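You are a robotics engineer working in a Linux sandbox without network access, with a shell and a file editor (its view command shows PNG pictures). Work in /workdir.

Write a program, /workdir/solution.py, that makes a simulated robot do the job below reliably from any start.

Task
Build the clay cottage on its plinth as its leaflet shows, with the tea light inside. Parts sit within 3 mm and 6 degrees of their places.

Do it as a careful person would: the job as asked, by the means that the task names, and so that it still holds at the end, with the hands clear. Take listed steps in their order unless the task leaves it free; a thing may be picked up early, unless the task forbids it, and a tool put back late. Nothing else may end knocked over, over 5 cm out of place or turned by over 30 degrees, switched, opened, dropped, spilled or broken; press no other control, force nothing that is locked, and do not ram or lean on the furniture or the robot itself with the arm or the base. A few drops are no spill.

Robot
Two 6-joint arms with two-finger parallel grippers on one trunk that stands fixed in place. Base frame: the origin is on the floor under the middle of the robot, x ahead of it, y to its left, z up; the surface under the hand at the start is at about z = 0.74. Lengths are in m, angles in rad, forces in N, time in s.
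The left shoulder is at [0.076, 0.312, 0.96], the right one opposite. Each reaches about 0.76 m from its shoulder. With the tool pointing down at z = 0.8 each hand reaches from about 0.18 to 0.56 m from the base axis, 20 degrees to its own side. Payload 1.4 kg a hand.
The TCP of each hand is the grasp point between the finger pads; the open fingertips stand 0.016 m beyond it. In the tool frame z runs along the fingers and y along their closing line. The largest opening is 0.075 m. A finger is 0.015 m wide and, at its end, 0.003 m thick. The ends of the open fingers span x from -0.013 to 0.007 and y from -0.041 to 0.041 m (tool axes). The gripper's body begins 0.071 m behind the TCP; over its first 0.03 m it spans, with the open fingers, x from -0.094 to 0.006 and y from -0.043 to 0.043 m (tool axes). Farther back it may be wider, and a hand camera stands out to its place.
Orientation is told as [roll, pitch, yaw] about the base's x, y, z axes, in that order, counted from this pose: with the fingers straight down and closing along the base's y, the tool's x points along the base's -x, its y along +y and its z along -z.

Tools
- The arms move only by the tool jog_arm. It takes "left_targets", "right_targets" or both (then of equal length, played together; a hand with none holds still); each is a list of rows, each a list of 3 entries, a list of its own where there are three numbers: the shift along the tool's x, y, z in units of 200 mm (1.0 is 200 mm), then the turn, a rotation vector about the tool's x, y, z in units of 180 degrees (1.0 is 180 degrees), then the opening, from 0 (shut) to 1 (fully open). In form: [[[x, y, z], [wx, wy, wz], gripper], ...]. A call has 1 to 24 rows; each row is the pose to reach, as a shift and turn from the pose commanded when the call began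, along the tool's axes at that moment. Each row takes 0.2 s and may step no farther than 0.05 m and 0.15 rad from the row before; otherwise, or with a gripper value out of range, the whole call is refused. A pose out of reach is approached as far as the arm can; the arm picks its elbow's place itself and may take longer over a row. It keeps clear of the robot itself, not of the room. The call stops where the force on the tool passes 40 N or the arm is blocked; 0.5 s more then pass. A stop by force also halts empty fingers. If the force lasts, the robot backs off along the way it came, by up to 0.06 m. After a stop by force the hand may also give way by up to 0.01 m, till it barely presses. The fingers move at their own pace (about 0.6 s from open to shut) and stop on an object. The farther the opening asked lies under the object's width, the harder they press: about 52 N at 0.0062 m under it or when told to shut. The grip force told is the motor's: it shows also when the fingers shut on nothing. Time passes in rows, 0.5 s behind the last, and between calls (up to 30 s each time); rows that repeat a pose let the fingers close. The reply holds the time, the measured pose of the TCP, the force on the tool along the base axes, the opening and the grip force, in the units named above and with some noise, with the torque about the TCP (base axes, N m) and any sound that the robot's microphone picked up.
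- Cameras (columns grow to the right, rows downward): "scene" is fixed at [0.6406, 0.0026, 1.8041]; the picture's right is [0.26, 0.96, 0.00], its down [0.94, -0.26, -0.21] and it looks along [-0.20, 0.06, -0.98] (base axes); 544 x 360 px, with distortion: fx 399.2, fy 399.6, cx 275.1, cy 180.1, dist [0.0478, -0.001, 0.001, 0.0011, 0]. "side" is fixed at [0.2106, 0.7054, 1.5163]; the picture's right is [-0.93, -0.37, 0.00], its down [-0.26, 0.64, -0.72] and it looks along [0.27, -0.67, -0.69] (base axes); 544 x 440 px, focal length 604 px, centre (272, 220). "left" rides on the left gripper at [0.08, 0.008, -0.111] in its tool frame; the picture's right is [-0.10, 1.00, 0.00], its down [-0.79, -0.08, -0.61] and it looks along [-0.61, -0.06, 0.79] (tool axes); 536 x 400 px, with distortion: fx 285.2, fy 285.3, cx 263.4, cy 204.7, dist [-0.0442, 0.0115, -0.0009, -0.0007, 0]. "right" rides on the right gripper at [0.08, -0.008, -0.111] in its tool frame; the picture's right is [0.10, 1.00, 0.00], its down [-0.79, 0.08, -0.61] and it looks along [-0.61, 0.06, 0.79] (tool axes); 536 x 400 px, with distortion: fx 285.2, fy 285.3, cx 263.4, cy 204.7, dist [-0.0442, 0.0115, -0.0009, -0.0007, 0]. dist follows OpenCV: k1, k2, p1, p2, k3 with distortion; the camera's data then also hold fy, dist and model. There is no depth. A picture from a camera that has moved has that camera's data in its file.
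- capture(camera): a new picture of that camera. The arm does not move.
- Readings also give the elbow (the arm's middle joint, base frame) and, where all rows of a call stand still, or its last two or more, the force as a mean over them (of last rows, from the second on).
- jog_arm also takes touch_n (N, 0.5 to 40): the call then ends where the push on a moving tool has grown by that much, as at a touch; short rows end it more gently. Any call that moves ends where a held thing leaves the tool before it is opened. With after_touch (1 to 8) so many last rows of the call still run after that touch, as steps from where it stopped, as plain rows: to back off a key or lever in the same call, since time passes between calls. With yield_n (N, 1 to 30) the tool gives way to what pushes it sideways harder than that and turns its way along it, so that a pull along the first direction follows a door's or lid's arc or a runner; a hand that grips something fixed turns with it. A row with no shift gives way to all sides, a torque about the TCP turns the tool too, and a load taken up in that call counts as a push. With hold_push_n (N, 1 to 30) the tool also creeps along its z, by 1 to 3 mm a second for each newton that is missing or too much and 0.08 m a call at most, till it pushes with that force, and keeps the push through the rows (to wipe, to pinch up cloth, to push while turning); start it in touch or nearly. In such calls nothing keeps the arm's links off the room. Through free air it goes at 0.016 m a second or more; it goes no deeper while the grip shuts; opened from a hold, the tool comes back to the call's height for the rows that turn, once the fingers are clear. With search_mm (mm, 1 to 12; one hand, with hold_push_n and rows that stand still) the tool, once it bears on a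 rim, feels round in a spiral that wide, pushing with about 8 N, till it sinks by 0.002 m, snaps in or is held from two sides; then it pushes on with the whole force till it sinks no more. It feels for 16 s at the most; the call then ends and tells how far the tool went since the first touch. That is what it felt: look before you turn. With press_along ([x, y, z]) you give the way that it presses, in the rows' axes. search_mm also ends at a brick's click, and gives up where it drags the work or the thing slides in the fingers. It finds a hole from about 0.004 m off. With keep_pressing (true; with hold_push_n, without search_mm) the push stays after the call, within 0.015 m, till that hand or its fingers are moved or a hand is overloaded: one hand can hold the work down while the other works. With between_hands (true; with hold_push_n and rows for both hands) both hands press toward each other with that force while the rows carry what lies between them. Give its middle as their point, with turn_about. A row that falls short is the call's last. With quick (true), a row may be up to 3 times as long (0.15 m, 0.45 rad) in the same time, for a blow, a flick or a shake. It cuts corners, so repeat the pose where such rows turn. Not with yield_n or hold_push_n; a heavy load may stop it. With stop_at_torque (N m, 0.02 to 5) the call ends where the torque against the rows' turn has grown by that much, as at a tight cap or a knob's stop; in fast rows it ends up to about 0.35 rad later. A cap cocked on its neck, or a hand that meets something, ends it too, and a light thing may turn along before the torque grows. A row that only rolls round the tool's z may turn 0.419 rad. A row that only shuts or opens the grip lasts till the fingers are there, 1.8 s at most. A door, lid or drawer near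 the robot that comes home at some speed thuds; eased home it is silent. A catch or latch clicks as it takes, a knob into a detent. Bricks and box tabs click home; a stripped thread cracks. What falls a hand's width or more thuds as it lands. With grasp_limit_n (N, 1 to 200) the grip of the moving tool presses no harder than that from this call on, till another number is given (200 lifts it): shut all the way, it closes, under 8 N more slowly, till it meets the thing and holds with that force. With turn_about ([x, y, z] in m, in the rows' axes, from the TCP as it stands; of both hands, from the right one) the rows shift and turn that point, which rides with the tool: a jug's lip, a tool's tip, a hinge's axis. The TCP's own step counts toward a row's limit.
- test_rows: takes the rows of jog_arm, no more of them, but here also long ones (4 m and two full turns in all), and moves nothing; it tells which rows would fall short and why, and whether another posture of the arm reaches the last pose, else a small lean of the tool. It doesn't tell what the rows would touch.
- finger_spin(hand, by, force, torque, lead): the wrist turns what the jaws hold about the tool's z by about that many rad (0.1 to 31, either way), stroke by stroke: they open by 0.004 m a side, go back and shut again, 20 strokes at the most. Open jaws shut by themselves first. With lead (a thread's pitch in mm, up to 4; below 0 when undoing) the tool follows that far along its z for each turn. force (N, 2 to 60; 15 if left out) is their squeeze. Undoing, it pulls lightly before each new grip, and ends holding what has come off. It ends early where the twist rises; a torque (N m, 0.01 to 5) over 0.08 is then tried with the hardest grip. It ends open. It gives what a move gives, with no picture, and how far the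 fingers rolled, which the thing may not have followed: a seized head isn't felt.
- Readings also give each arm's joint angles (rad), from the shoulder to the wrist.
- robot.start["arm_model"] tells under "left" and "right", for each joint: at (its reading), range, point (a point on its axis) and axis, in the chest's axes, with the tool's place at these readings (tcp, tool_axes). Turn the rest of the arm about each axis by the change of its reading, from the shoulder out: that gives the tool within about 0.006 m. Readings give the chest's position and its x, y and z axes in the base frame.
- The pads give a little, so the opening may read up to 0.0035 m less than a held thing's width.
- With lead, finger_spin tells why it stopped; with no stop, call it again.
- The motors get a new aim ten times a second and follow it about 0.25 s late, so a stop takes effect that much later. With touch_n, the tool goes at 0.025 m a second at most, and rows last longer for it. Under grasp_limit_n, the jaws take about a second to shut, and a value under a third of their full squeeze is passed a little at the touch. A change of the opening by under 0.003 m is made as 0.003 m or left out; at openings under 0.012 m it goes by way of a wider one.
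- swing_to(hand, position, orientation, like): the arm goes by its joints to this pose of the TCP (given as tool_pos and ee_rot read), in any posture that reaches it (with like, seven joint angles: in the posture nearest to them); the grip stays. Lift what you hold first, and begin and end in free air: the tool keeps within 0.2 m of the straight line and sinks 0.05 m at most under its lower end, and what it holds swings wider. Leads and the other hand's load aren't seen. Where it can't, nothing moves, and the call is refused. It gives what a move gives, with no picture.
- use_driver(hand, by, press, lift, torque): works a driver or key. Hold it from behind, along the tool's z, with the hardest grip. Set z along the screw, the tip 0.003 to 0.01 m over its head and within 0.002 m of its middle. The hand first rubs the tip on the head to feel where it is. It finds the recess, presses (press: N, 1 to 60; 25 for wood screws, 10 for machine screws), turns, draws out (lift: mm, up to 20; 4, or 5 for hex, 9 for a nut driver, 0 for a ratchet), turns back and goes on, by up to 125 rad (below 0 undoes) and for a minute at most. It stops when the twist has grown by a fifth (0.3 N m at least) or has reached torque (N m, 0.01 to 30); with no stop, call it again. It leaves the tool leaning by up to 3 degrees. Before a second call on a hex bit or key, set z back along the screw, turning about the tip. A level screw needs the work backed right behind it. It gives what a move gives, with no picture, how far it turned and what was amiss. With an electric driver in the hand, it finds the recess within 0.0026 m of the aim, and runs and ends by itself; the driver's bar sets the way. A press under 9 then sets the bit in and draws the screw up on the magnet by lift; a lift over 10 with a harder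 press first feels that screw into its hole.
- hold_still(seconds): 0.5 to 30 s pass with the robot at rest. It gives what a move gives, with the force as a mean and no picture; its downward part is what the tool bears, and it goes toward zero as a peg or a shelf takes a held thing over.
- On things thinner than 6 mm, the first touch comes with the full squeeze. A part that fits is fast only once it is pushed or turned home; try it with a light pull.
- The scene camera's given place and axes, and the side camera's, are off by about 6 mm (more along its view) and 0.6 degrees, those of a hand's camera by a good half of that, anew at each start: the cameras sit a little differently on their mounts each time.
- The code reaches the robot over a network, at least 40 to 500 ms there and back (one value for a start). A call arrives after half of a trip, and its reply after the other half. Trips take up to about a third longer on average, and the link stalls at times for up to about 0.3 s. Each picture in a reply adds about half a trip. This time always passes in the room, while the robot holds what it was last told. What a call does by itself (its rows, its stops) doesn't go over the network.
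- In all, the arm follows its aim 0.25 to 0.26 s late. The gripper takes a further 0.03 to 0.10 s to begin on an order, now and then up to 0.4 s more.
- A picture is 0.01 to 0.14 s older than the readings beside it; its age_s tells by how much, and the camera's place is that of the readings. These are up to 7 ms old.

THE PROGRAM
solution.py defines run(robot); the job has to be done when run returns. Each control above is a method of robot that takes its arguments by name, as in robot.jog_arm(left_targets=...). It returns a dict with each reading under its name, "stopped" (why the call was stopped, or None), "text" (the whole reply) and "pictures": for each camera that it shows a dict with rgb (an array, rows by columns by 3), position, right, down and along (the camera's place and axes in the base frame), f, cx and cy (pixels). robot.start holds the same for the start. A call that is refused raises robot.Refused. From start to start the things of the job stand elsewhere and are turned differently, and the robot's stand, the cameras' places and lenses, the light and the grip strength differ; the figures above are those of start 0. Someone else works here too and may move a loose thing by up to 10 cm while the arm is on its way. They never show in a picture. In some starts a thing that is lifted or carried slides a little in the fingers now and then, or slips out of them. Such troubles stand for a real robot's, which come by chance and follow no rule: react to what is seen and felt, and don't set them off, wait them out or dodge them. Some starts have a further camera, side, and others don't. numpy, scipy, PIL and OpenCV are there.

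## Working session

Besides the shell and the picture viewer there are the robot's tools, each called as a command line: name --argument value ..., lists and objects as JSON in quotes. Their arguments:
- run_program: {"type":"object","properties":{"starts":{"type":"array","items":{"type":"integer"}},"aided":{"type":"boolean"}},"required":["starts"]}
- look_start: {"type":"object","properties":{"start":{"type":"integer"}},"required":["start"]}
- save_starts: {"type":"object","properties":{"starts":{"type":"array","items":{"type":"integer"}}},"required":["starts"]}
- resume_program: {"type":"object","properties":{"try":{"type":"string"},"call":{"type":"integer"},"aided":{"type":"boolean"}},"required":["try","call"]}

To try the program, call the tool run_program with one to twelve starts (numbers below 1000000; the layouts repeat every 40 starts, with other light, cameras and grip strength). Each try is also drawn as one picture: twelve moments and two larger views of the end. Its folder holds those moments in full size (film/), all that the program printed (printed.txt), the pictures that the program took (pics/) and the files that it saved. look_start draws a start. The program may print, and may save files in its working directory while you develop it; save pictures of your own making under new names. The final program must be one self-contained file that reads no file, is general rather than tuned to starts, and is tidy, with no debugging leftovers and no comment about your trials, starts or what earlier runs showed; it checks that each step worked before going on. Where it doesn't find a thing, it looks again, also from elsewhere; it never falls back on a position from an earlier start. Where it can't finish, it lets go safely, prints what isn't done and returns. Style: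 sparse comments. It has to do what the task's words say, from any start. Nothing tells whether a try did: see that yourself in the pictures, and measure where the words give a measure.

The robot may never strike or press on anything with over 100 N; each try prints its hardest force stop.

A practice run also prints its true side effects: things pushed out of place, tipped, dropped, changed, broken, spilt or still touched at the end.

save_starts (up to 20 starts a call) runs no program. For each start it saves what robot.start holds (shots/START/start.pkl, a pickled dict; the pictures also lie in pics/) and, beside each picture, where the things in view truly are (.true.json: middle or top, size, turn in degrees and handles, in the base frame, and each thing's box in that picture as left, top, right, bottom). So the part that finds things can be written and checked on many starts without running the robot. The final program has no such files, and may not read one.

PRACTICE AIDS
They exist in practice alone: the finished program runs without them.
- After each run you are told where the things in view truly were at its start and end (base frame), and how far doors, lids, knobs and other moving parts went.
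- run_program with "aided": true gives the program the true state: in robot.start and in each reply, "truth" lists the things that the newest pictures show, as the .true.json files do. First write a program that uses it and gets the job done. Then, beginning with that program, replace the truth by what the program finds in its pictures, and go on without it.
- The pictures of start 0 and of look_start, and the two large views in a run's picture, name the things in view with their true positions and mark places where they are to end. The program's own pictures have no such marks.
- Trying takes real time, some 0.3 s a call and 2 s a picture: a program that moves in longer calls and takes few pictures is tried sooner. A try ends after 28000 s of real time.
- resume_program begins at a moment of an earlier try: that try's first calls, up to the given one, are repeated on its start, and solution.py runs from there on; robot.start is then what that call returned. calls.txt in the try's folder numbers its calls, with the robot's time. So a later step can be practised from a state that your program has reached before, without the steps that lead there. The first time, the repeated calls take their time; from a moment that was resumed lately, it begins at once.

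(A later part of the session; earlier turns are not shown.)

```bash
cd /workdir && cat src/h_plan.py
```

```text
# ---------------------------------------------------------------- choosing grasps and viewpoints

# Per kind, in millimetres and degrees: the point between the pads, the closing line's heading,
# the width there, how far the TCP stays behind that point, and a cost for the less sure holds.
GABLE_PINCHES = [(0, 0, 68, 0, 8, 0, 0), (16, 0, 57, 0, 8, 0, 0.3), (-16, 0, 57, 0, 8, 0, 0.3)]
PINCHES = {
    'plinth': [(x, y, -3.5, yaw + flip, width, 11.5, cost) for flip in (0, 180)
               for x, y, yaw, width, cost in [(0, 12, 0, 56.4, 0), (0, 12, 90, 59.2, 0), (0, 58.5, 0, 19, 0.5), (54, -55, 0, 26.1, 0.7)]],
    'tea light': [(0, 0, 13, 0, 38, 10, 0), (0, 0, 14, 0, 38, 11, 0.2)],
    'doorway gable': GABLE_PINCHES,
    'window gable': GABLE_PINCHES,
    'wall': [(x, 0, z, 0, 8, 0, abs(x) / 60 + (z - 45) / 40) for x in (0, -12, 12) for z in (45, 52)],
    'fence': [(x, 0, 30, 0, 7, 1, abs(x) / 50) for x in (0, -11, 11)],
    'door': [(0, 0, 38, 0, 7, 0, 0), (5, 0, 37, 0, 7, 3, 0.4), (-5, 0, 37, 0, 7, 3, 0.4)],
    'roof': [(2, 0, z, yaw, 20, 10.5, cost) for yaw in (0, 180) for z, cost in [(15, 0), (17, 0.5)]] + [
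        (0, y, z, yaw, 48.4, 11.5, 0.5 + z / 8 + abs(y) / 60) for yaw in (90, 270) for y in (0, -34, 34) for z in (6, 7.5)],
    'ridge': [(0, y, 16.5, 90, 22, 9, abs(y) / 50) for y in (0, -20, 20)],
    'chimney': [(0, 0, 24, 0, 18.5, 8, 0)],
    'poplar': [(0, 0, 38, 0, 24.5, 6, 0)],
    'round tree': [(0, 0, 26, 0, 32, 7, 0)],
}
# A move sets a part's leading corner off its place by u, v and z, with the part tipped lengthwise and leaning
# crosswise, and pushes it along, across and down. Millimetres, degrees and newtons.
Move = collections.namedtuple('Move', 'u v z tip lean along across down', defaults=(0,) * 5)
# Where a part may catch: the move to wait in, the stages that lead on, the height and the play that show it is through,
# and a matrix that mirrors and turns the moves.
Gate = collections.namedtuple('Gate', 'hover stages through play side', defaults=(np.inf, np.eye(3)))
HOME = Move(0, 0, 0, down=3)


def across_groove(u, tip, rest):
    """A leaning plate is swept over a groove till its lower edge meets the far side, and is stood up in it."""
    return [[Move(u, -2.5, 7.3, tip, 8), Move(u, -2.5, 7.3, tip, 8, down=2.5), Move(u, 0.4, 6, tip, 8, across=3.5, down=2.5)],
            [Move(u, 0.4, max(rest, 4), tip, 8, across=0.7, down=2.5), Move(u, 0, rest, tip, down=2.5)]]


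def along_groove(tip, rest):
    """A tipped part is pushed on till its lower end meets the end of its hollow, and is set level."""
    return [[Move(0.4, 0, rest - 0.5, tip, along=3, down=1.5)], [Move(0.4, 0, rest / 3, 0.6 * tip, along=2.5, down=2), HOME]]


def groove(u, tip, rest):
    return Gate(Move(u, -2.5, 12, tip, 8), across_groove(u, tip, rest) + along_groove(tip, rest), 4)


def hole(depth, play=np.inf):
    return Gate(Move(0, 0, depth + 3), [[Move(0, 0, depth - 5)], [HOME]], depth / 2, play)


# A leaning trunk dips into its hole, is drawn against the far side and stood up.
PLANTING = Gate(Move(0, -3, 12, 0, 14), [[Move(0, -3, 7, 0, 14), Move(0, -3, 7, 0, 14, down=2), Move(0, 0.8, 6, 0, 14, across=1.9, down=2)],
                                         [Move(0, 0.4, 5, 0, 7, across=1, down=2.5), Move(0, 0, 3, down=2)], [HOME]], 4)
GATES = {
    'tea light': [Gate(Move(-3, 0, 8, 8), [[Move(-3, 0, 2.5, 8), Move(-3, 0, 2.5, 8, down=2)]] + along_groove(8, 2), 2.8)],
    'doorway gable': [groove(-3, 5, 1.6)],
    'window gable': [groove(-3, 5, 1.6)],
    # A wall first passes between the gables; at the end it pushes each gable's foot, which sets them upright.
    'wall': [Gate(Move(-2.5, 0, 68, 8), [[Move(-2.5, 0, 60, 8), Move(1.2, 0, 57, 8)], [Move(0.6, 0, 51, 5.6), Move(0, 0, 45)]], 56),
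             Gate(Move(0, -2.5, 12, 0, 8), across_groove(0, 0, 2.5) + [[Move(0.6, 0, 2.5, along=2.2)], [Move(-0.6, 0, 2.5, along=-2.2)], [HOME]], 4)],
    'fence': [groove(-3, 6, 2.9)],
    'door': [groove(-2.5, 8.5, 5)],
    'roof': [Gate(Move(-5, 0, 5), [[Move(-5, 0, 0), Move(-5, 0, 0, down=1.5), Move(0, 0, 0, down=1.5)]], 2.8, 1.5)],
    'ridge': [hole(9, 1.5)],
    'chimney': [hole(8)],
    'poplar': [PLANTING],
    'round tree': [PLANTING],
}
ONTO_TABLE = Gate(Move(0, 0, 8), [[Move(0, 0, -5)]], 7)
TAKE_GAP, LEAVE_GAP = 0.013, 0.008
AWKWARD, HOPELESS = 4.0, 6.5
Plan = collections.namedtuple('Plan', 'cost hand width take base leave')


def stroke_of(kind):
    return max(STROKE, (GATES[kind][0].hover.z + 11) * MM)


def sole(kind):
    return MODELS[kind].verts[MODELS[kind].verts[:, 2] < 1e-6]


def eased(gate, share):
    """The gate with only a share of its tilts and sweeps."""
    (hover,), *stages = [[Move(*np.multiply(move, share))._replace(z=move.z, down=move.down) for move in stage] for stage in [[gate.hover], *gate.stages]]
    return gate._replace(hover=hover, stages=stages)


def lead(kind, move, side):
    """What a move means: the part's pose from its place, the leading corner, and the force."""
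    corner = sole(kind).max(0) * (move.tip > 0, move.lean > 0, 0)
    offset = spot(move.u, move.v, move.z) @ pose(corner, turn(np.array([-move.lean, move.tip, 0]) * DEG)) @ pose(-corner)
    return pose(R=side) @ offset @ pose(R=side.T), side @ corner, side @ (move.along, move.across, -move.down)


def symmetry(kind):
    return np.array([spot(0, 0, 0, yaw) for yaw in range(0, 360, 20 if kind in ROUND else 360 if kind in ('roof', 'plinth') else 180)])


@functools.lru_cache(maxsize=None)
def grasps(kind):
    """Tool poses in the part's frame, with their widths and costs."""
    itself = Crowd([] if kind == 'plinth' else [Block(MODELS[kind], np.eye(4))], -1)
    found = [(spot(x, y, z, yaw) @ tool_pose((0, 0, 0), pitch=pitch * DEG) @ spot(0, 0, -depth), width * MM, cost)
             for x, y, z, yaw, width, depth, cost in PINCHES[kind] for pitch in np.linspace(-60, 60, 17)]
    return tuple(map(np.array, zip(*[(G, width, cost) for G, width, cost in found if itself.room(hand_shape(G, width + 0.004)) > 0])))


def before_trunk(tools):
    return (tools[..., 0, :3] @ WRIST.verts.T).min(-1) + tools[..., 0, 3] - TRUNK.verts[:, 0].max()


def strain(hand, tools, stroke):
    """What it costs an arm to hold tool poses and to rise from them."""
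    room = np.minimum(hand.tool.solve(tools)[1], hand.tool.solve(raised(tools, stroke))[1] + 0.04)
    lean = ((np.arcsin(-tools[..., 2, 0].clip(-1, 1)) - 10 * DEG) / (50 * DEG)) ** 2 + tools[..., 2, 1] ** 2
    cramped = (3 * (1 - before_trunk(tools) / 0.045).clip(0) ** 2).clip(max=4)
    return np.where(room > 0.07, lean + cramped + 1.5 * (1 - room / 0.3).clip(0) ** 2, np.inf)


class Stand:
    """A part at one pose, with each grasp in each of the part's symmetric turns."""

    def __init__(self, hands, kind, T, bodies, gap, stroke=STROKE, holds=None):
        self.G, self.widths, self.base_costs = holds or grasps(kind)
        self.hands, self.turns, self.T, self.gap, self.stroke = hands, symmetry(kind), T, gap, stroke
        self.tools = T @ self.turns @ self.G[:, None]
        flat = [body for body in bodies if body.model.mats[0] in (LAWN, WOOD)]
        self.flat, self.tall = Crowd(flat), Crowd([body for body in bodies if body not in flat and body.model is not TRUNK], 0)
        self.closeness = np.full(self.tools.shape[:2], np.nan)

    def costs(self, move=None):
        """Per arm, grasp and turn, with the part and its surroundings moved if a move is given."""
        tools = self.tools if move is None else move @ self.tools
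        strains = np.array([strain(hand, tools, self.stroke) for hand in self.hands])
        for g, k in np.argwhere(np.isfinite(strains).any(0) & np.isnan(self.closeness)):
            low, high, top = (hand_shape(raised(self.tools[g, k], h), self.widths[g] + self.gap) for h in (0, 0.02, 0.04))
            room = self.tall.room(low + high + top[:1]) if self.flat.room(low) > 0.0004 else 0
            self.closeness[g, k] = 2 * np.exp(-room / 0.003) + 0.4 * np.exp(-room / 0.015) if room > 0.0012 else np.inf
        costs = strains + np.nan_to_num(self.closeness, nan=np.inf, posinf=np.inf)
        for h, g, k in np.argwhere(np.isfinite(costs) & (before_trunk(tools) < 0.015)):
            hand, way = self.hands[h], np.array([raised(tools[g, k], height) for height in (0, 0.02, self.stroke)])
            if move is not None or hand.trunk_room(solve_joints(hand.s, way), self.widths[g] + self.gap) < 0:
                costs[h, g, k] = np.inf
        return costs


def best_plan(world, takes, target, base, noise=0.0):
    """The cheapest grasp, given what each costs where the part is, that also suits a target on a base."""
    leaves = target.costs()
    total = takes.min(2) + leaves.min(2) + target.base_costs + world.rng.uniform(0, noise, takes.shape[:2])
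    h, g = np.unravel_index(total.argmin(), total.shape)
    here, there = target.turns[takes[h, g].argmin()], target.turns[leaves[h, g].argmin()]
    return Plan(total[h, g], world.hands[h], target.widths[g], here @ target.G[g], base, inv(base.T) @ target.T @ there @ inv(here))


def finished_before(kind):
    """The kinds and places of the parts that may be on the plinth when one of this kind comes."""
    kinds = [dict.fromkeys(name.rstrip(' 12') for name in step) for step in STEPS]
    last = next(k for k, step in enumerate(kinds) if kind in step)
    return [(other, place) for step in kinds[:last + 1] for other in step for place in PLACES[other]]


def viewpoint(world, hands, points, distance, steepness, ignore=(), busy=(), across=np.zeros(3), towards=np.zeros(3)):
    """A hand, and a pose from which its camera sees the points from about that far and that steeply."""
    rng, n, target = world.rng, 4000, points.mean(0)
    busy = [*busy, *(block for hand in world.hands if hand.held for block in hand.shape())]
    options = []
    for hand in hands:
        T = np.tile(np.eye(4), (n, 1, 1))
        T[:, :3, :3] = Rotation.from_euler('xyz', rng.uniform((-25, -45, -180), (25, 20, 180), (n, 3)), degrees=True).as_matrix() @ DOWN
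        seen = rng.uniform((-0.5, -0.55, 1), (0.5, -0.15, 1), (n, 3))
        seen *= (rng.uniform(0.85, 1.6, n) * distance / norm(seen))[:, None]
        T[:, :3, 3] = target - np.einsum('nij,nj->ni', T[:, :3, :3], app(hand.camera.local, seen))
        T[0], seen[0] = hand.T, app(inv(hand.camera.T), target)
        eyes = (T @ hand.camera.local)[:, :3, 3]
        rays = (target - eyes) / norm(seen)[:, None]
        q, room = hand.tool.solve(T)
        cost = ((np.arcsin(-rays[:, 2]) - steepness) / (20 * DEG)) ** 2 + 2 * np.abs(np.log(norm(seen) / distance)) + 1.5 * np.abs(rays @ across)
        cost += 2 * (norm(towards) - rays @ towards) + 0.1 * norm(q - hand.tool.q) + 0.5 * np.abs(seen[:, 0] / seen[:, 2]) - 0.4 * (np.arange(n) == 0)
        usable = (room > 0.12) & (T[:, 2, 3] > CRUISE + 0.02) & (np.abs(seen[:, 0]) < 0.55 * seen[:, 2]) & (np.abs(seen[:, 1] / seen[:, 2] + 0.35) < 0.25)
        options += [(cost[k], hand, T[k], q[k], eyes[k]) for k in np.flatnonzero(usable)]
    crowd, screens = world.crowd(extra=keep_out(busy)), world.crowd(ignore, busy)
    best = np.inf, None, None
    for cost, hand, T, q, eye in sorted(options, key=cheapness):
        if cost > best[0]:
            break
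        lines = points + np.linspace(0.04, 0.85, 45)[:, None, None] * (eye - points)
        cost += 4 * np.mean(screens.distances(lines.reshape(-1, 3)).reshape(45, -1).min(0) < 0)
        if cost < best[0]:
            gripper, wrist, _, *limbs = arm_shape(hand.s, q, FULL_OPENING)
            if crowd.room([gripper, wrist, *limbs]) > 0.028:
                best = cost, hand, T
    return best[1:]
```

```bash
cd /workdir && cat src/i_job.py | head -330
```

```text
# ---------------------------------------------------------------- the job

PECKS, TRIES = 6, 18
GROUND = Block(None, np.eye(4))
COVERS = {'tea light': 'roof', 'doorway gable': 'roof', 'window gable': 'roof', 'wall': 'roof', 'roof': 'ridge', 'ridge': 'chimney'}


def landmarks(model, T, below=np.inf):
    points = model.points[model.points[:, 2] < below]
    return app(T, points[::1 + len(points) // 16])


class Job:
    def __init__(self, robot):
        self.world = World(robot)
        self.hands, self.plinth = self.world.hands, self.world.plinth
        self.parts = [self.world[name] for name in PARTS]
        self.slides, self.attempts, self.troubles = 0, collections.Counter(), collections.Counter()
        self.dragged = collections.defaultdict(lambda: np.zeros(6))

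    def holder(self, part):
        return next((hand for hand in self.hands if hand.held is part), None)

    def riders(self, thing):
        return [part for part in self.parts if part.parent is thing]

    # ------------------------------------------------------------ finding

    def free_hands(self):
        return [hand for hand in self.hands if not hand.held]

    def look_at(self, points, focus, distance=0.24, steepness=50 * DEG, hands=None, **options):
        for _ in range(3):
            hand, T = viewpoint(self.world, hands or self.free_hands(), points, distance, steepness, **options)
            if hand and (norm(log(inv(hand.T) @ T)) < 1e-6 or hand.travel(T, FULL_OPENING)):
                return self.world.look(hand, focus)
            distance *= 1.15
        raise Trouble('no camera can be brought to see the place')

    def inspect(self, thing):
        """Whether a close look shows the thing where it is thought to be."""
        across, ends_alike = np.zeros(3), thing.kind == 'roof' and thing.parent is None
        for side in -1, 1, -1:
            view = self.look_at(landmarks(thing.model, thing.T), [thing, thing.parent], 0.2 + thing.model.radius / 2, ignore=[thing],
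                                across=across, towards=side * ends_alike * thing.T[:3, 0])
            if view.found[thing].absent or view.found[thing].good and (not ends_alike or self.world.face(view, thing)):
                return view.found[thing].good
            across = view.camera.T[:3, 2] * (2, 2, 0) * (not ends_alike)
        return view.found[thing].good

    def views_of_table(self):
        for hand in self.free_hands():
            hand.park()
        yield self.world.look()
        for x, y in itertools.product((0.38, 0.56), (0, 0.22, -0.22)):
            yield self.look_at(np.array([[x, y, TABLE + 0.03]]), [], 0.34, 65 * DEG)

    def locate(self, thing):
        """Makes sure where a thing is, searching the table if it isn't where it was."""
        if thing.known and self.inspect(thing):
            return
        if thing.parent:
            self.locate(thing.parent)
            if self.inspect(thing):
                return
        thing.lose()
        for view in self.views_of_table():
            if self.world.spot(view, thing) and self.inspect(thing):
                return self.world.unclutter(thing)
            thing.local = None
        raise Trouble(f'the {thing.kind} is nowhere to be seen')

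    def get_bearings(self):
        """Finds everything, and lets each arm learn its errors by seeing the plinth from several postures."""
        world = self.world
        for hand in self.hands:
            hand.park()
        world.survey()
        if not self.plinth.known:
            self.locate(self.plinth)
        for hand in self.hands:
            across = np.zeros(3)
            for distance, steepness in (0.32, 65), (0.26, 50), (0.24, 60):
                points = landmarks(self.plinth.model, self.plinth.T)
                view = self.look_at(points, [self.plinth], distance, steepness * DEG, [hand], ignore=[self.plinth], across=across)
                view.match([hand.body])
                across = view.camera.T[:3, 2] * (2, 2, 0)
            hand.park()
        for thing in world.things.values():
            if thing.parent is None and thing is not self.plinth:
                self.locate(thing)

    # ------------------------------------------------------------ planning

    def places(self, part):
        """The part's free places, each as the thing it rests on and the pose there."""
        if part.kind == 'chimney':
            return [(self.world['ridge'], ON_RIDGE)]
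        twins = [other for other in self.parts if other.kind == part.kind and other is not part and other.known]
        return [(self.plinth, place) for place in PLACES[part.kind]
                if all(norm((self.plinth.T @ place - twin.T)[:3, 3]) > 0.012 for twin in twins)]

    def seated(self, part):
        """Whether the part is at one of its places, with something to spare: the less, the harder it is to do better."""
        if part.parent is not self.plinth:
            return False
        error, middle = inv(self.world.socket(part)) @ part.local, part.model.middle * (0, 0, 1)
        allowed = min(1.9 + 0.25 * self.attempts[part] + 0.5 * bool(self.covers(part)), 3) * MM
        return norm(app(error, middle) - middle) < allowed and norm(log(error)[3:]) < 4.5 * DEG

    def covers(self, part):
        """The parts of a later step that rest on this one or shut it in."""
        return [other for other in self.riders(self.plinth) if other.kind == COVERS.get(part.kind)]

    def gables(self):
        return [part for part in self.riders(self.plinth) if 'gable' in part.kind]

    def holds(self, part):
        """A part in the hand has only the grasp that it is in."""
        hand = self.holder(part)
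        return (inv(part.local)[None], np.array([hand.width]), np.zeros(1)) if hand else grasps(part.kind)

    def around(self, part):
        """The other bodies, with those that are seated taken as standing just right."""
        return [Block(body.model, self.plinth.T @ self.world.socket(body)) if body in self.parts and self.seated(body) else body
                for body in self.world.bodies() if body is not part]

    def stand(self, part, T=None, gap=TAKE_GAP, stroke=STROKE):
        return Stand(self.hands, part.kind, part.T if T is None else T, self.around(part), gap, stroke, self.holds(part))

    def takes(self, part):
        if self.holder(part):
            return np.array([[[0 if hand.held is part else np.inf]] for hand in self.hands])
        return self.stand(part).costs()

    def direct_plan(self, part, noise=0.0):
        takes = self.takes(part)
        plans = [best_plan(self.world, takes, self.stand(part, base.T @ place, LEAVE_GAP, stroke_of(part.kind)), base, noise)
                 for base, place in self.places(part)]
        return min(plans, key=lambda plan: plan.cost)

    def clear_for(self, thing, T, margin, ignore=(), extra=()):
        """Whether a thing would stand on the table at that pose without touching anything."""
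        group = [thing, *self.riders(thing)]
        crowd, sides = self.world.crowd([*group, *ignore], extra), ConvexHull(self.world.top).equations
        crowd.floor = 0
        overhang = (app(T, thing.model.verts)[:, :2] @ sides[:, :2].T + sides[:, 2]).max()
        return overhang < 0.01 and crowd.room([Block(body.model, T @ inv(thing.T) @ body.T) for body in group]) > margin - thing.model.fuzz

    def relay_plan(self, part, reserved=()):
        """A move to a free spot on the table, best one from which the part can be taken to its place."""
        bodies = self.around(part)
        stand = functools.partial(Stand, self.hands, part.kind)
        leaves = np.min([stand(base.T @ place, bodies, LEAVE_GAP, stroke_of(part.kind)).costs().min(2) for base, place in self.places(part)], 0)
        leaves += grasps(part.kind)[2]
        rest = pose((0, 0, TABLE - part.model.verts[:, 2].min()))
        takes, holds = self.takes(part), self.holds(part)
        arriving, leaving = stand(rest, [], TAKE_GAP, holds=holds), stand(rest, [], TAKE_GAP)
        spots = []
        for x, y, yaw in self.world.rng.uniform((0.24, -0.34, -np.pi), (0.58, 0.34, np.pi), (400, 3)):
            move = pose((x, y, 0), rz(yaw))
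            onward = min((leaving.costs(move).min(2) + leaves).min(), 2 * HOPELESS)
            spots.append(((takes.min(2) + arriving.costs(move).min(2) + arriving.base_costs).min() + onward + norm(part.T[:2, 3] - (x, y)), move @ rest))
        best = np.inf, None
        for cost, T in sorted(spots, key=cheapness):
            if cost < best[0] and self.clear_for(part, T, 0.03, extra=reserved):
                plan = best_plan(self.world, takes, self.stand(part, T), GROUND)
                cost = plan.cost + min((stand(T, bodies, TAKE_GAP).costs().min(2) + leaves).min(), 2 * HOPELESS)
                best = min(best, (cost, plan), key=cheapness)
        if best[0] > 2 * HOPELESS and not (best[1] and (reserved or self.holder(part))):
            raise Trouble(f'no grasp brings the {part.kind} to its place')
        return best[1]

    def rest_plan(self, part):
        """A move that leaves a part safe for later: back in the peg board if it belongs there, else on the table."""
        board, slot = self.world['peg board'], STORE['peg board'].get(part.name)
        if slot is not None:
            target = self.stand(part, board.T @ raised(slot, -0.008 - slot[2, 3]), LEAVE_GAP)
            if (plan := best_plan(self.world, self.takes(part), target, board)).cost < HOPELESS:
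                return plan
        return self.relay_plan(part)

    def effort(self, part):
        """How hard the part is to bring to its place, as a function of how its board or the plinth is moved."""
        source = self.stand(part)
        free = PLACES[part.kind] if part.kind == 'chimney' else [place for _, place in self.places(part)]
        place = free[-part.name.endswith('2')]
        bodies = [self.plinth] + [Block(MODELS[kind], self.plinth.T @ other) for kind, other in finished_before(part.kind) if other is not place]
        target = Stand(self.hands, part.kind, self.plinth.T @ place, bodies, LEAVE_GAP, stroke_of(part.kind))
        takes, leaves = source.costs().min(2), target.costs().min(2)
        if part.parent is None:
            takes = takes.clip(max=2.5)
        elif np.isinf(takes.min()):
            takes = 1 + source.costs(pose(0.2 * (shoulder(np.sign(part.T[1, 3])) - part.T[:3, 3]) * (1, 1, 0))).min(2)

        def cost(thing, move):
            total = takes + target.costs(move).min(2) if thing is self.plinth else source.costs(move).min(2) + leaves
            return min((total + source.base_costs).min(), 2 * HOPELESS)
        return cost

    def efforts(self, thing):
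        """The costs of all parts that are still to come from a board or to the plinth, as a function of its pose."""
        parts = [part for part in self.parts if part.known and not self.seated(part) and not self.holder(part)]
        efforts = [self.effort(part) for part in parts if thing in (self.plinth, part.parent)]
        return lambda T: np.array([0] + [effort(thing, T @ inv(thing.T)) for effort in efforts])

    def bring_near(self, thing, anyway=False):
        """Slides the plinth or a board to where the arms manage its parts better, loose parts making way. Returns whether it did."""
        rng, efforts, is_plinth = self.world.rng, self.efforts(thing), thing is self.plinth
        now = efforts(thing.T)
        if now.max() < AWKWARD and not anyway:
            return False
        loose = [part for part in self.riders(None) if part.known and self.takes(part).min() < AWKWARD]
        inward = np.r_[(0.36, 0 if is_plinth else 0.3 * np.sign(thing.T[1, 3])) - thing.T[:2, 3], 0, 0, 0, 0]
        options = [(np.inf if anyway else now.sum() + now.max() - 1.5, np.zeros(6), [], [])]
        for k in range(400):
            scatter = rng.normal(0, spread(45, 30 * is_plinth) * LEVEL)
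            by = scatter + inward * rng.uniform(0, 1) if k < 280 else 0.3 * scatter + min(options, key=cheapness)[1]
            way = [Block(thing.model, moved(thing.T, by * share)) for share in (1, 0.75, 0.5, 0.25)]
            clear = all(self.clear_for(thing, block.T, margin, loose) for block, margin in zip(way, (0.014, 0.01, 0.007, 0.003)))
            if clear and norm(by[:3]) > 0.03 * anyway:
                costs, blocking = efforts(way[0].T), [part for part in loose if Crowd(way, 0).room([part]) < 0.02]
                trouble = (12 if is_plinth else 25) * norm(by[:3]) + 1.5 * abs(by[5]) + 3 * len(blocking)
                options.append((costs.sum() + costs.max() + trouble, by, way, blocking))
        for cost, by, way, blocking in sorted(options, key=cheapness)[:20]:
            if cost < options[0][0] and self.handle_for(thing, by):
                for part in blocking:
                    self.carry(part, self.relay_plan(part, way))
                return self.slide(thing, by)
        return False

    def put_back(self, board):
        """Slides a board back once its parts are in reach from there, at the latest before the last one leaves."""
        dragged = self.dragged[board]
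        if norm(dragged[:3]) > 0.038 or abs(dragged[5]) > 20 * DEG:
            by = -dragged * max(1 - 0.015 / norm(dragged[:3]), 0.5)
            if len(self.riders(board)) == 1 or self.efforts(board)(moved(board.T, by)).max() < AWKWARD:
                return self.clear_for(board, moved(board.T, by), 0.003) and self.slide(board, by)

    # ------------------------------------------------------------ handling

    def see(self, hand, thing):
        found = self.world.look(hand, [thing, thing.parent]).found
        if found[thing].absent or not (found[thing].good or found[thing.parent].good):
            raise Trouble(f'the {thing.kind} is not where it was')

    def approach(self, hand, thing, take, opening):
        """Comes down on a thing by eye, to a pose in its frame."""
        hand.reach(hand.over(thing.T @ take, STROKE), opening)
        self.see(hand, thing)
        for height in STROKE, 0.022:
            hand.lower(raised(thing.T @ take, height))
            self.see(hand, thing)

    def grasp(self, part, plan, gap=TAKE_GAP):
        hand = plan.hand
        self.approach(hand, part, plan.take, plan.width + gap)
        for _ in range(3):
            hand.lower(part.T @ plan.take, 0.008)
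            self.world.look(hand, [part])
            if (error := norm(log(inv(part.T @ plan.take) @ hand.T)[:3])) < 0.002:
                break
        if error > 0.006:
            raise Trouble(f'the {hand.side} hand does not get round the {part.kind}')
        hand.set_grip(0)
        if not -0.005 < hand.opening - plan.width < 0.003:
            self.release(hand, plan.width, part)
            raise Trouble(f'the fingers missed the {part.kind}')

    def release(self, hand, width, part):
        """Takes the strain off, opens as wide as there is room for, and leaves upwards."""
        crowd = Crowd([body for body in self.world.bodies() if body is not part and body.model.mats[0] not in (LAWN, WOOD)], 0)
        gaps = [gap for gap in (0.012, 0.016, 0.022) if part is not self.plinth
                and crowd.room([block for h in (0, 0.02) for block in hand_shape(raised(hand.T, h), width + gap)]) > 0.003]
        hand.set_grip(width + max(gaps, default=LEAVE_GAP))
        hand.withdraw()

    def handle_for(self, thing, by):
        """How to hold a thing to slide it so: the plinth by its grooves while they are free, else by a part that stands in it."""
        move, options = moved(thing.T, by) @ inv(thing.T), []
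        bare = thing is self.plinth and len(self.riders(thing)) < 2
        for handle in [thing] if bare else [part for part in self.riders(thing) if thing is not self.plinth or part.kind in PLATES]:
            stand = self.stand(handle, gap=0.006 if bare else TAKE_GAP)
            total = stand.costs() + stand.costs(move) + stand.base_costs[:, None] + (0 if bare else 15 * norm(handle.local[:2, 3]) + (handle.kind in ROUND))
            h, g, k = np.unravel_index(total.argmin(), total.shape)
            options.append((Plan(total[h, g, k], self.hands[h], stand.widths[g], stand.turns[k] @ stand.G[g], None, None), handle, stand.gap))
        return min((option for option in options if np.isfinite(option[0].cost)), key=lambda option: option[0].cost, default=None)

    def drag(self, hand, thing, by):
        """Moves a held thing over the table in short steps, each with the force that it has shown to need."""
        start, in_hand, weights = thing.T, inv(hand.T) @ thing.T, np.array([1, 1, 0, 0, 0, 0.08])
        length, done, force = norm(by * weights), 0, 2.5
        for _ in range(12 + int(length / 0.01)):
            share = min(done + 0.012 / length, 1)
            aim = moved(start, by * share)
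            hand.follow([hand.pressing(aim @ inv(in_hand), aim[:3, 3], force * by[:3] / length - (0, 0, 1.5))], 0.008)
            felt = difference(hand.T @ in_hand, start) * LEVEL
            thing.put(None, moved(start, felt), spread((3, 3, 0.5), (0.1, 0.1, 3)))
            done = (felt * weights) @ (by * weights) / length ** 2
            if (1 - done) * length < 0.005:
                return
            force = np.clip(force + 120 * (share - done) * length, 0, 10)

    def slide(self, thing, by):
        """Drags the plinth or a board over the table. Returns whether a grasp allowed it."""
        if not (hold := self.handle_for(thing, by)):
            return False
        plan, handle, gap = hold
        self.world.other(plan.hand).park()
        self.grasp(handle, plan, gap)
        before = thing.T
        try:
            self.drag(plan.hand, thing, by)
        finally:
            self.dragged[thing] += difference(thing.T, before) * LEVEL
            self.release(plan.hand, plan.width, handle)
        felt = thing.T
        self.locate(thing)
        self.dragged[thing] += difference(thing.T, felt) * LEVEL
        return True

    def fingertip_ways(self, part, shift):
        """The ways to draw a part along without tipping it, with the shut fingertips pressed on its top."""
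        corners = app(part.T, part.model.verts[part.model.solids[0]])
        middle, along, upper = corners.mean(0), shift / norm(shift), corners[corners[:, 2] > corners[:, 2].mean()]
        others, itself = self.world.crowd([part]), Crowd([part], 0)
        for point in (upper + (middle - upper) * (0.3, 0.3, 0))[::1 + len(upper) // 10]:
            if itself.distances(np.array([point + 0.7 * (point[2] - TABLE) * along - (0, 0, 0.002)])) > 0:
```

```bash
cd /workdir && cat src/i_job.py | tail -n +331
```

```text
                continue
            for hand, pitch, swerve in itertools.product(self.hands, (52, 42, 25, 0, -25), (0, -1, 1)):
                yaw, tip = np.arctan2(*(point - shoulder(hand.s))[1::-1]) + swerve, spot(6 * np.sign(pitch), 0, 14.3)
                way = np.array([tool_pose(point + share * shift, yaw, pitch * DEG) @ inv(tip) for share in (0, 0.5, 1)])
                cost = strain(hand, way, STROKE).max() + 20 * norm(np.cross(point - middle, along))
                if np.isfinite(cost) and itself.room(hand_shape(raised(way[0], 0.003), 0)) > 0.002:
                    if min(others.room([block for T in way for block in hand_shape(T, 0)]), hand.trunk_room(solve_joints(hand.s, way), 0)) > 0.005:
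                        yield cost, hand, inv(part.T) @ way

    def fetch(self, part):
        """Draws a part that no grasp suits to where one does, or at least into better reach. Returns whether it could."""
        options = []
        for angle, length in itertools.product(range(0, 360, 30), (0.05, 0.09)):
            shift = rz(angle * DEG) @ (length, 0, 0)
            there = shifted(part.T, shift)
            if self.clear_for(part, there, 0.012) and self.clear_for(part, between(part.T, there, 0.5), 0.004):
                if way := min(self.fingertip_ways(part, shift), key=cheapness, default=None):
                    reach = norm(there[:2, 3] - shoulder(way[1].s)[:2])
                    options.append((way[0] + min(self.stand(part, there).costs().min(), 5 + 20 * abs(reach - 0.4)), *way[1:], shift))
        if not options:
            return False
        _, hand, way, shift = min(options, key=cheapness)
        self.world.other(hand).park()
        self.approach(hand, part, way[0], 0)
        hand.go(raised(part.T @ way[0], 0.006))
        hand.follow([hand.pressing(T, T[:3, 3], k / 2 * shift / norm(shift) - (0, 0, 2.5)) for k, T in enumerate(part.T @ way)], 0.005)
        part.put(None, shifted(part.T, (hand.T - part.T @ way[0])[:3, 3] * (1, 1, 0)), spread((8, 8, 0.5), (0.1, 0.1, 10)))
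        hand.withdraw()
        self.locate(part)
        return True

    def station(self, part, plan):
        """Sets the other hand to watch the part's foot where it is to go, clear of the arm that carries it."""
        hand, leave = plan.hand, plan.base.T @ plan.leave
        poses = [raised(T, height) for T in (leave, part.T) for height in (0, 0.04, 0.08)]
        poses += [leave @ lead(part.kind, way.hover, way.side)[0] for gate in self.gates(part, plan) for way in self.ways(part, plan, gate)]
        busy = [block for T in poses for block in arm_shape(hand.s, solve_joints(hand.s, T @ plan.take), plan.width + TAKE_GAP)]
        across = (leave @ plan.take @ hand.camera.local)[:3, 2] * (1.5, 1.5, 0)
        try:
            view = self.look_at(landmarks(part.model, raised(leave, 0.008), 0.025), [self.plinth, plan.base], 0.24, 30 * DEG,
                                [self.world.other(hand)], ignore=[part], busy=busy, across=across)
        except Trouble:
            self.world.other(hand).park()
            return
        if view.found[plan.base].absent:
            raise Trouble(f'the {plan.base.kind} is not where it was')

    def pick(self, part, plan):
        hand = plan.hand
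        self.grasp(part, plan)
        offset = log(inv(hand.T) @ part.T @ plan.take) * (1, 0, 1, 0, 1, 0)
        part.put(hand.tool, exp(offset) @ inv(plan.take), spread((1, 0.3, 1), (0.6, 1.5, 0.6)))
        hand.held, hand.width = part, plan.width
        hand.withdraw()
        self.world.look(hand)

    def gates(self, part, plan):
        return [ONTO_TABLE] if plan.base is GROUND else GATES[part.kind]

    def ways(self, part, plan, gate):
        """The forms of a gate that the arm can reach, those that leave most room for the part and for the hand first."""
        leave, take, options = plan.base.T @ plan.leave, inv(part.local) if self.holder(part) else plan.take, []
        crowd = Crowd([body for body in self.around(part) if body is not plan.base], 0)
        square = rz(np.arctan2(-take[0, 1], take[1, 1]) * (part.kind in ROUND))
        for share, a, b in itertools.product((1, 0.5, 0), (1, -1) if gate.hover.tip else (1,), (1, -1) if gate.hover.lean else (1,)):
            way = eased(gate, share)._replace(side=square @ np.diag([a, b, 1]))
            poses = np.array([leave @ lead(part.kind, move, way.side)[0] for move in [way.hover] + [stage[-1] for stage in way.stages[:3]]])
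            postures, spares = plan.hand.tool.solve(poses @ take)
            spare = min(spares.min(), 10 * (plan.hand.trunk_room(postures, plan.width) - 0.006))
            if spare > 0.02:
                room = crowd.room([block for T in poses @ take for block in hand_shape(T, plan.width)])
                beside = crowd.room([Block(part.model, T) for T in poses])
                inward = 'gable' in part.kind and b * (inv(plan.leave) @ PLACES['tea light'][0])[1, 3] > 0
                cramped = np.exp(-room / 0.002) + 2 * np.exp(-spare / 0.06)
                options.append((cramped - 100 * min(beside, 0.003) + 0.5 * inward + 3 * (1 - share), way))
        options.sort(key=cheapness)
        return [way for cost, way in options[:2] if cost < options[0][0] + 0.3]

    def watch(self, plan, *focus):
        views = [self.world.look(hand, [self.plinth, *focus]) for hand in (self.world.other(plan.hand), plan.hand)]
        if all(view.found[plan.base].absent for view in views):
            raise Trouble(f'the {plan.base.kind} is not where it was')
        return views

    def feel_in(self, part, plan, gate, place):
        """One go at a gate, which is given up as soon as the part's leading corner is held up or strays."""
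        hand = plan.hand

        def posture(move):
            offset, corner, force = lead(part.kind, move, gate.side)
            goal = plan.base.T @ place
            return hand.pressing(goal @ offset @ inv(part.local), app(goal @ offset, corner), goal[:3, :3] @ force)

        def miss(move):
            offset, corner, _ = lead(part.kind, move, gate.side)
            return app(inv(plan.base.T @ place) @ part.T, corner) - app(offset, corner)

        hand.lower(plan.base.T @ place @ lead(part.kind, gate.hover, gate.side)[0] @ inv(part.local), 0.008)
        self.watch(plan)
        if norm(miss(gate.hover)[:2]) > 0.007:
            return
        for stage in [[gate.hover] + gate.stages[0]] + gate.stages[1:]:
            whole = hand.follow([posture(move) for move in stage], 0.004)
            gap = miss(stage[-1])
            if not whole or gap[2] > 0.003 or norm(gap[:2]) > 0.006 and gap[2] > (gate.through + 1 - stage[-1].z) * MM:
                break
        hand.go(hand.T, step=0.008)
        part.loosen(PUSHED / 2)
        hand.tool.loosen(0.7)
        self.watch(plan)

    def insert(self, part, plan, gate):
        """Leads the held part through a gate, trying anew wherever it catches."""
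        hand, aside = plan.hand, np.eye(4)
        for peck in range(PECKS):
            if not (ways := self.ways(part, plan, gate)):
                break
            self.feel_in(part, plan, ways[peck % len(ways)], plan.leave @ aside)
            offset = inv(plan.base.T @ plan.leave) @ part.T
            heights = app(offset, sole(part.kind))[:, 2]
            if norm(offset[:2, 3]) > 0.013:
                raise Trouble(f'the {part.kind} has missed its place')
            if heights.max() > gate.through * MM:
                aside = exp(self.world.rng.normal(0, spread(0.6, 0.4) * LEVEL) * (peck > 0))
            elif abs(offset[1, 3]) > gate.play * MM:
                aside = aside @ pose((0, -0.7 * offset[1, 3], 0))
            else:
                return
            hand.go(raised(hand.T, max((gate.hover.z + 2) * MM - heights.min(), 0)), step=0.008)
        if ways:
            hand.go(plan.base.T @ plan.leave @ pose((0, 0, stroke_of(part.kind))) @ inv(part.local), step=0.008)
        raise Trouble(f'the {part.kind} does not go into its place')

    def place(self, part, plan):
        """Brings the held part to a pose on a base, lets go, and sees that it stays there."""
        hand, base, gates = plan.hand, plan.base, self.gates(part, plan)
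        entry = plan.leave @ spot(0, 0, gates[0].hover.z + 11)
        expected = base.T @ entry
        hand.reach(hand.over(expected @ inv(part.local), 0.006))
        watched = self.watch(plan, base)[0].found
        if not (watched[base].good or watched[part].good):
            self.station(part, plan)
        if norm((base.T @ entry - expected)[:2, 3]) > 0.01:
            hand.reach(hand.over(base.T @ entry @ inv(part.local), 0.006))
        hand.lower(base.T @ entry @ inv(part.local))
        self.watch(plan)
        if Crowd(self.around(part)).room(hand_shape(base.T @ plan.leave @ inv(part.local), hand.opening)) < -0.001:
            raise Trouble(f'the {part.kind} sits badly in the fingers')
        for gate in gates:
            self.insert(part, plan, gate)
        part.hand_to(None if base is GROUND else base.root, spread(0.7, 1))
        self.attempts[part] += part.parent is self.plinth
        if part.parent and part.kind not in ('roof', 'ridge'):
            self.world.seat(part)
        hand.held = None
        self.release(hand, hand.width, part)
        if not any(view.found[part].good for view in self.watch(plan, part, *self.gables())):
            self.locate(part)

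    def straighten(self, part, noise):
        """Pinches a part that leans or has slid in its place and sets it right. Returns whether it was such a part, and in reach."""
        socket = self.world.socket(part)
        off = (inv(socket) @ part.local)[:3, 3]
        if part.kind in ('tea light', 'chimney') or abs(off[2]) > 0.002 or norm(off) > (0.003 if part.kind in PLATES else 0.005):
            return False
        target = self.stand(part, self.plinth.T @ socket, LEAVE_GAP)
        total = self.takes(part) + target.costs() + target.base_costs[:, None] + self.world.rng.uniform(0, noise, target.closeness.shape)
        h, g, k = np.unravel_index(total.argmin(), total.shape)
        if np.isinf(total[h, g, k]):
            return False
        hand, plan = self.hands[h], Plan(total[h, g, k], self.hands[h], target.widths[g], target.turns[k] @ target.G[g], None, None)
        self.grasp(part, plan)
        right, in_hand = self.plinth.T @ socket, inv(hand.T) @ part.T
        force = np.array([0, 0, -1.5])
        for _ in range(4):
            hand.follow([hand.pressing(right @ inv(in_hand), right[:3, 3], force)], 0.004)
            short = (right - hand.T @ in_hand)[:3, 3] * (1, 1, 0)
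            if part.kind not in ('roof', 'ridge') or norm(short) < 0.0008:
                break
            force += 250 * short
        self.world.seat(part)
        part.loosen(spread(1, 0.5) * (part.kind in ('roof', 'ridge')))
        self.attempts[part] += 1
        self.release(hand, plan.width, part)
        self.locate(part)
        return True

    def carry(self, part, plan):
        self.station(part, plan)
        if not self.holder(part):
            self.pick(part, plan)
        self.place(part, plan)

    # ------------------------------------------------------------ the whole

    def advance(self, part, noise):
        """Takes the next step that brings a part to its place."""
        if part.parent is self.plinth:
            self.locate(part)
            if self.seated(part) or part.parent is self.plinth and self.straighten(part, noise):
                return
            if self.covers(part):
                while self.covers(part):
                    part = self.covers(part)[0]
                return self.carry(part, self.rest_plan(part))
        if len(self.riders(self.plinth)) < 2 and not self.holder(part) and self.slides < 3 and self.bring_near(self.plinth):
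            self.slides += 1
            return
        board = next((self.world[name] for name in STORE if part.parent is self.world[name]), None)
        if board and self.put_back(board):
            return
        plan = self.direct_plan(part, noise)
        if board and plan.cost > AWKWARD + noise and self.bring_near(board):
            return
        if plan.cost > HOPELESS + noise:
            stuck = np.isinf(self.takes(part).min())
            if stuck and not part.parent and self.fetch(part):
                return
            hemmed_in = noise > 1 and (not stuck or norm(part.T[:2, 3] - self.plinth.T[:2, 3]) < 0.25)
            if not self.holder(part) and (part.parent or hemmed_in) and self.bring_near(self.plinth, hemmed_in):
                return
            plan = self.relay_plan(part)
        self.carry(part, plan)

    def next_part(self):
        """Of the first step that isn't finished, the part in the hand, or else the nearest that gives no trouble."""
        for step in STEPS:
            if parts := [self.world[name] for name in step if not self.seated(self.world[name])]:
                return min(parts, key=lambda part: (not self.holder(part), self.troubles[part] // 3, part.T[0, 3] if part.known else 0))

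    def recover(self, part):
        for hand in self.hands:
            if self.world.crowd([hand.held]).room(hand_shape(hand.T, hand.opening)) < 0.02:
                hand.withdraw()
        for hand in self.free_hands():
            hand.park()
        for thing in self.plinth, *(gable for gable in self.gables() if not self.covers(gable)):
            self.locate(thing)
        if not self.holder(part):
            self.locate(part)

    def review(self):
        """Looks at the cottage from all round, and searches for any part that doesn't show where it should."""
        riders, views = self.riders(self.plinth), []
        outside = [part for part in riders if part.kind not in ('tea light', 'wall') or not self.covers(part)]
        for angle in 45, 135, 225, 315:
            points = app(self.plinth.T, np.array([[0, 12, 40], [60, 0, 20], [-60, 0, 20]]) * MM)
            views.append(self.look_at(points, [self.plinth, *outside], 0.27, 40 * DEG, ignore=riders, towards=self.plinth.T[:3, :3] @ rz(angle * DEG)[0]))
        for part in outside:
            if any(view.found[part].absent for view in views) and not any(view.found[part].good for view in views):
                self.locate(part)

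    def build(self):
        tries, troubles = collections.Counter(), self.troubles
        troubled, reviewed = False, set()
        while (part := self.next_part()) or None not in reviewed:
            tries[part] += not troubled
            if tries[part] + troubles[part] > TRIES:
                return
            stage, held = part and part.kind, next((hand.held for hand in self.hands if hand.held), None)
            try:
                if troubled or part and not part.known:
                    self.recover(part or self.plinth)
                    troubled = False
                elif held and (held is not part or troubles[part] % 2 == 0):
                    self.carry(held, self.rest_plan(held))
                elif stage in {None, *COVERS.values()} - reviewed and not held:
                    self.review()
                    reviewed.add(stage)
                else:
                    reviewed.discard(None)
                    self.advance(part, 0.4 * troubles[part])
            except Trouble as trouble:
                print(f'Trying again: {trouble}.')
                troubles[part] += 1
                troubled = True

    def finish(self):
        """Sets down whatever is still held, takes the hands away and reports."""
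        for planner, hand in itertools.product((self.rest_plan, self.relay_plan, self.relay_plan), self.hands):
            with contextlib.suppress(Trouble):
                if hand.held:
                    self.carry(hand.held, planner(hand.held))
                hand.park()
        missing = [part.name for part in self.parts if not self.seated(part)]
        print('Not in place: ' + ', '.join(missing) + '.' if missing else 'The cottage is built.')


def run(robot):
    job = Job(robot)
    for _ in range(3):
        try:
            job.get_bearings()
        except Trouble as trouble:
            print(f'Looking again: {trouble}.')
        else:
            job.build()
            break
    job.finish()
```

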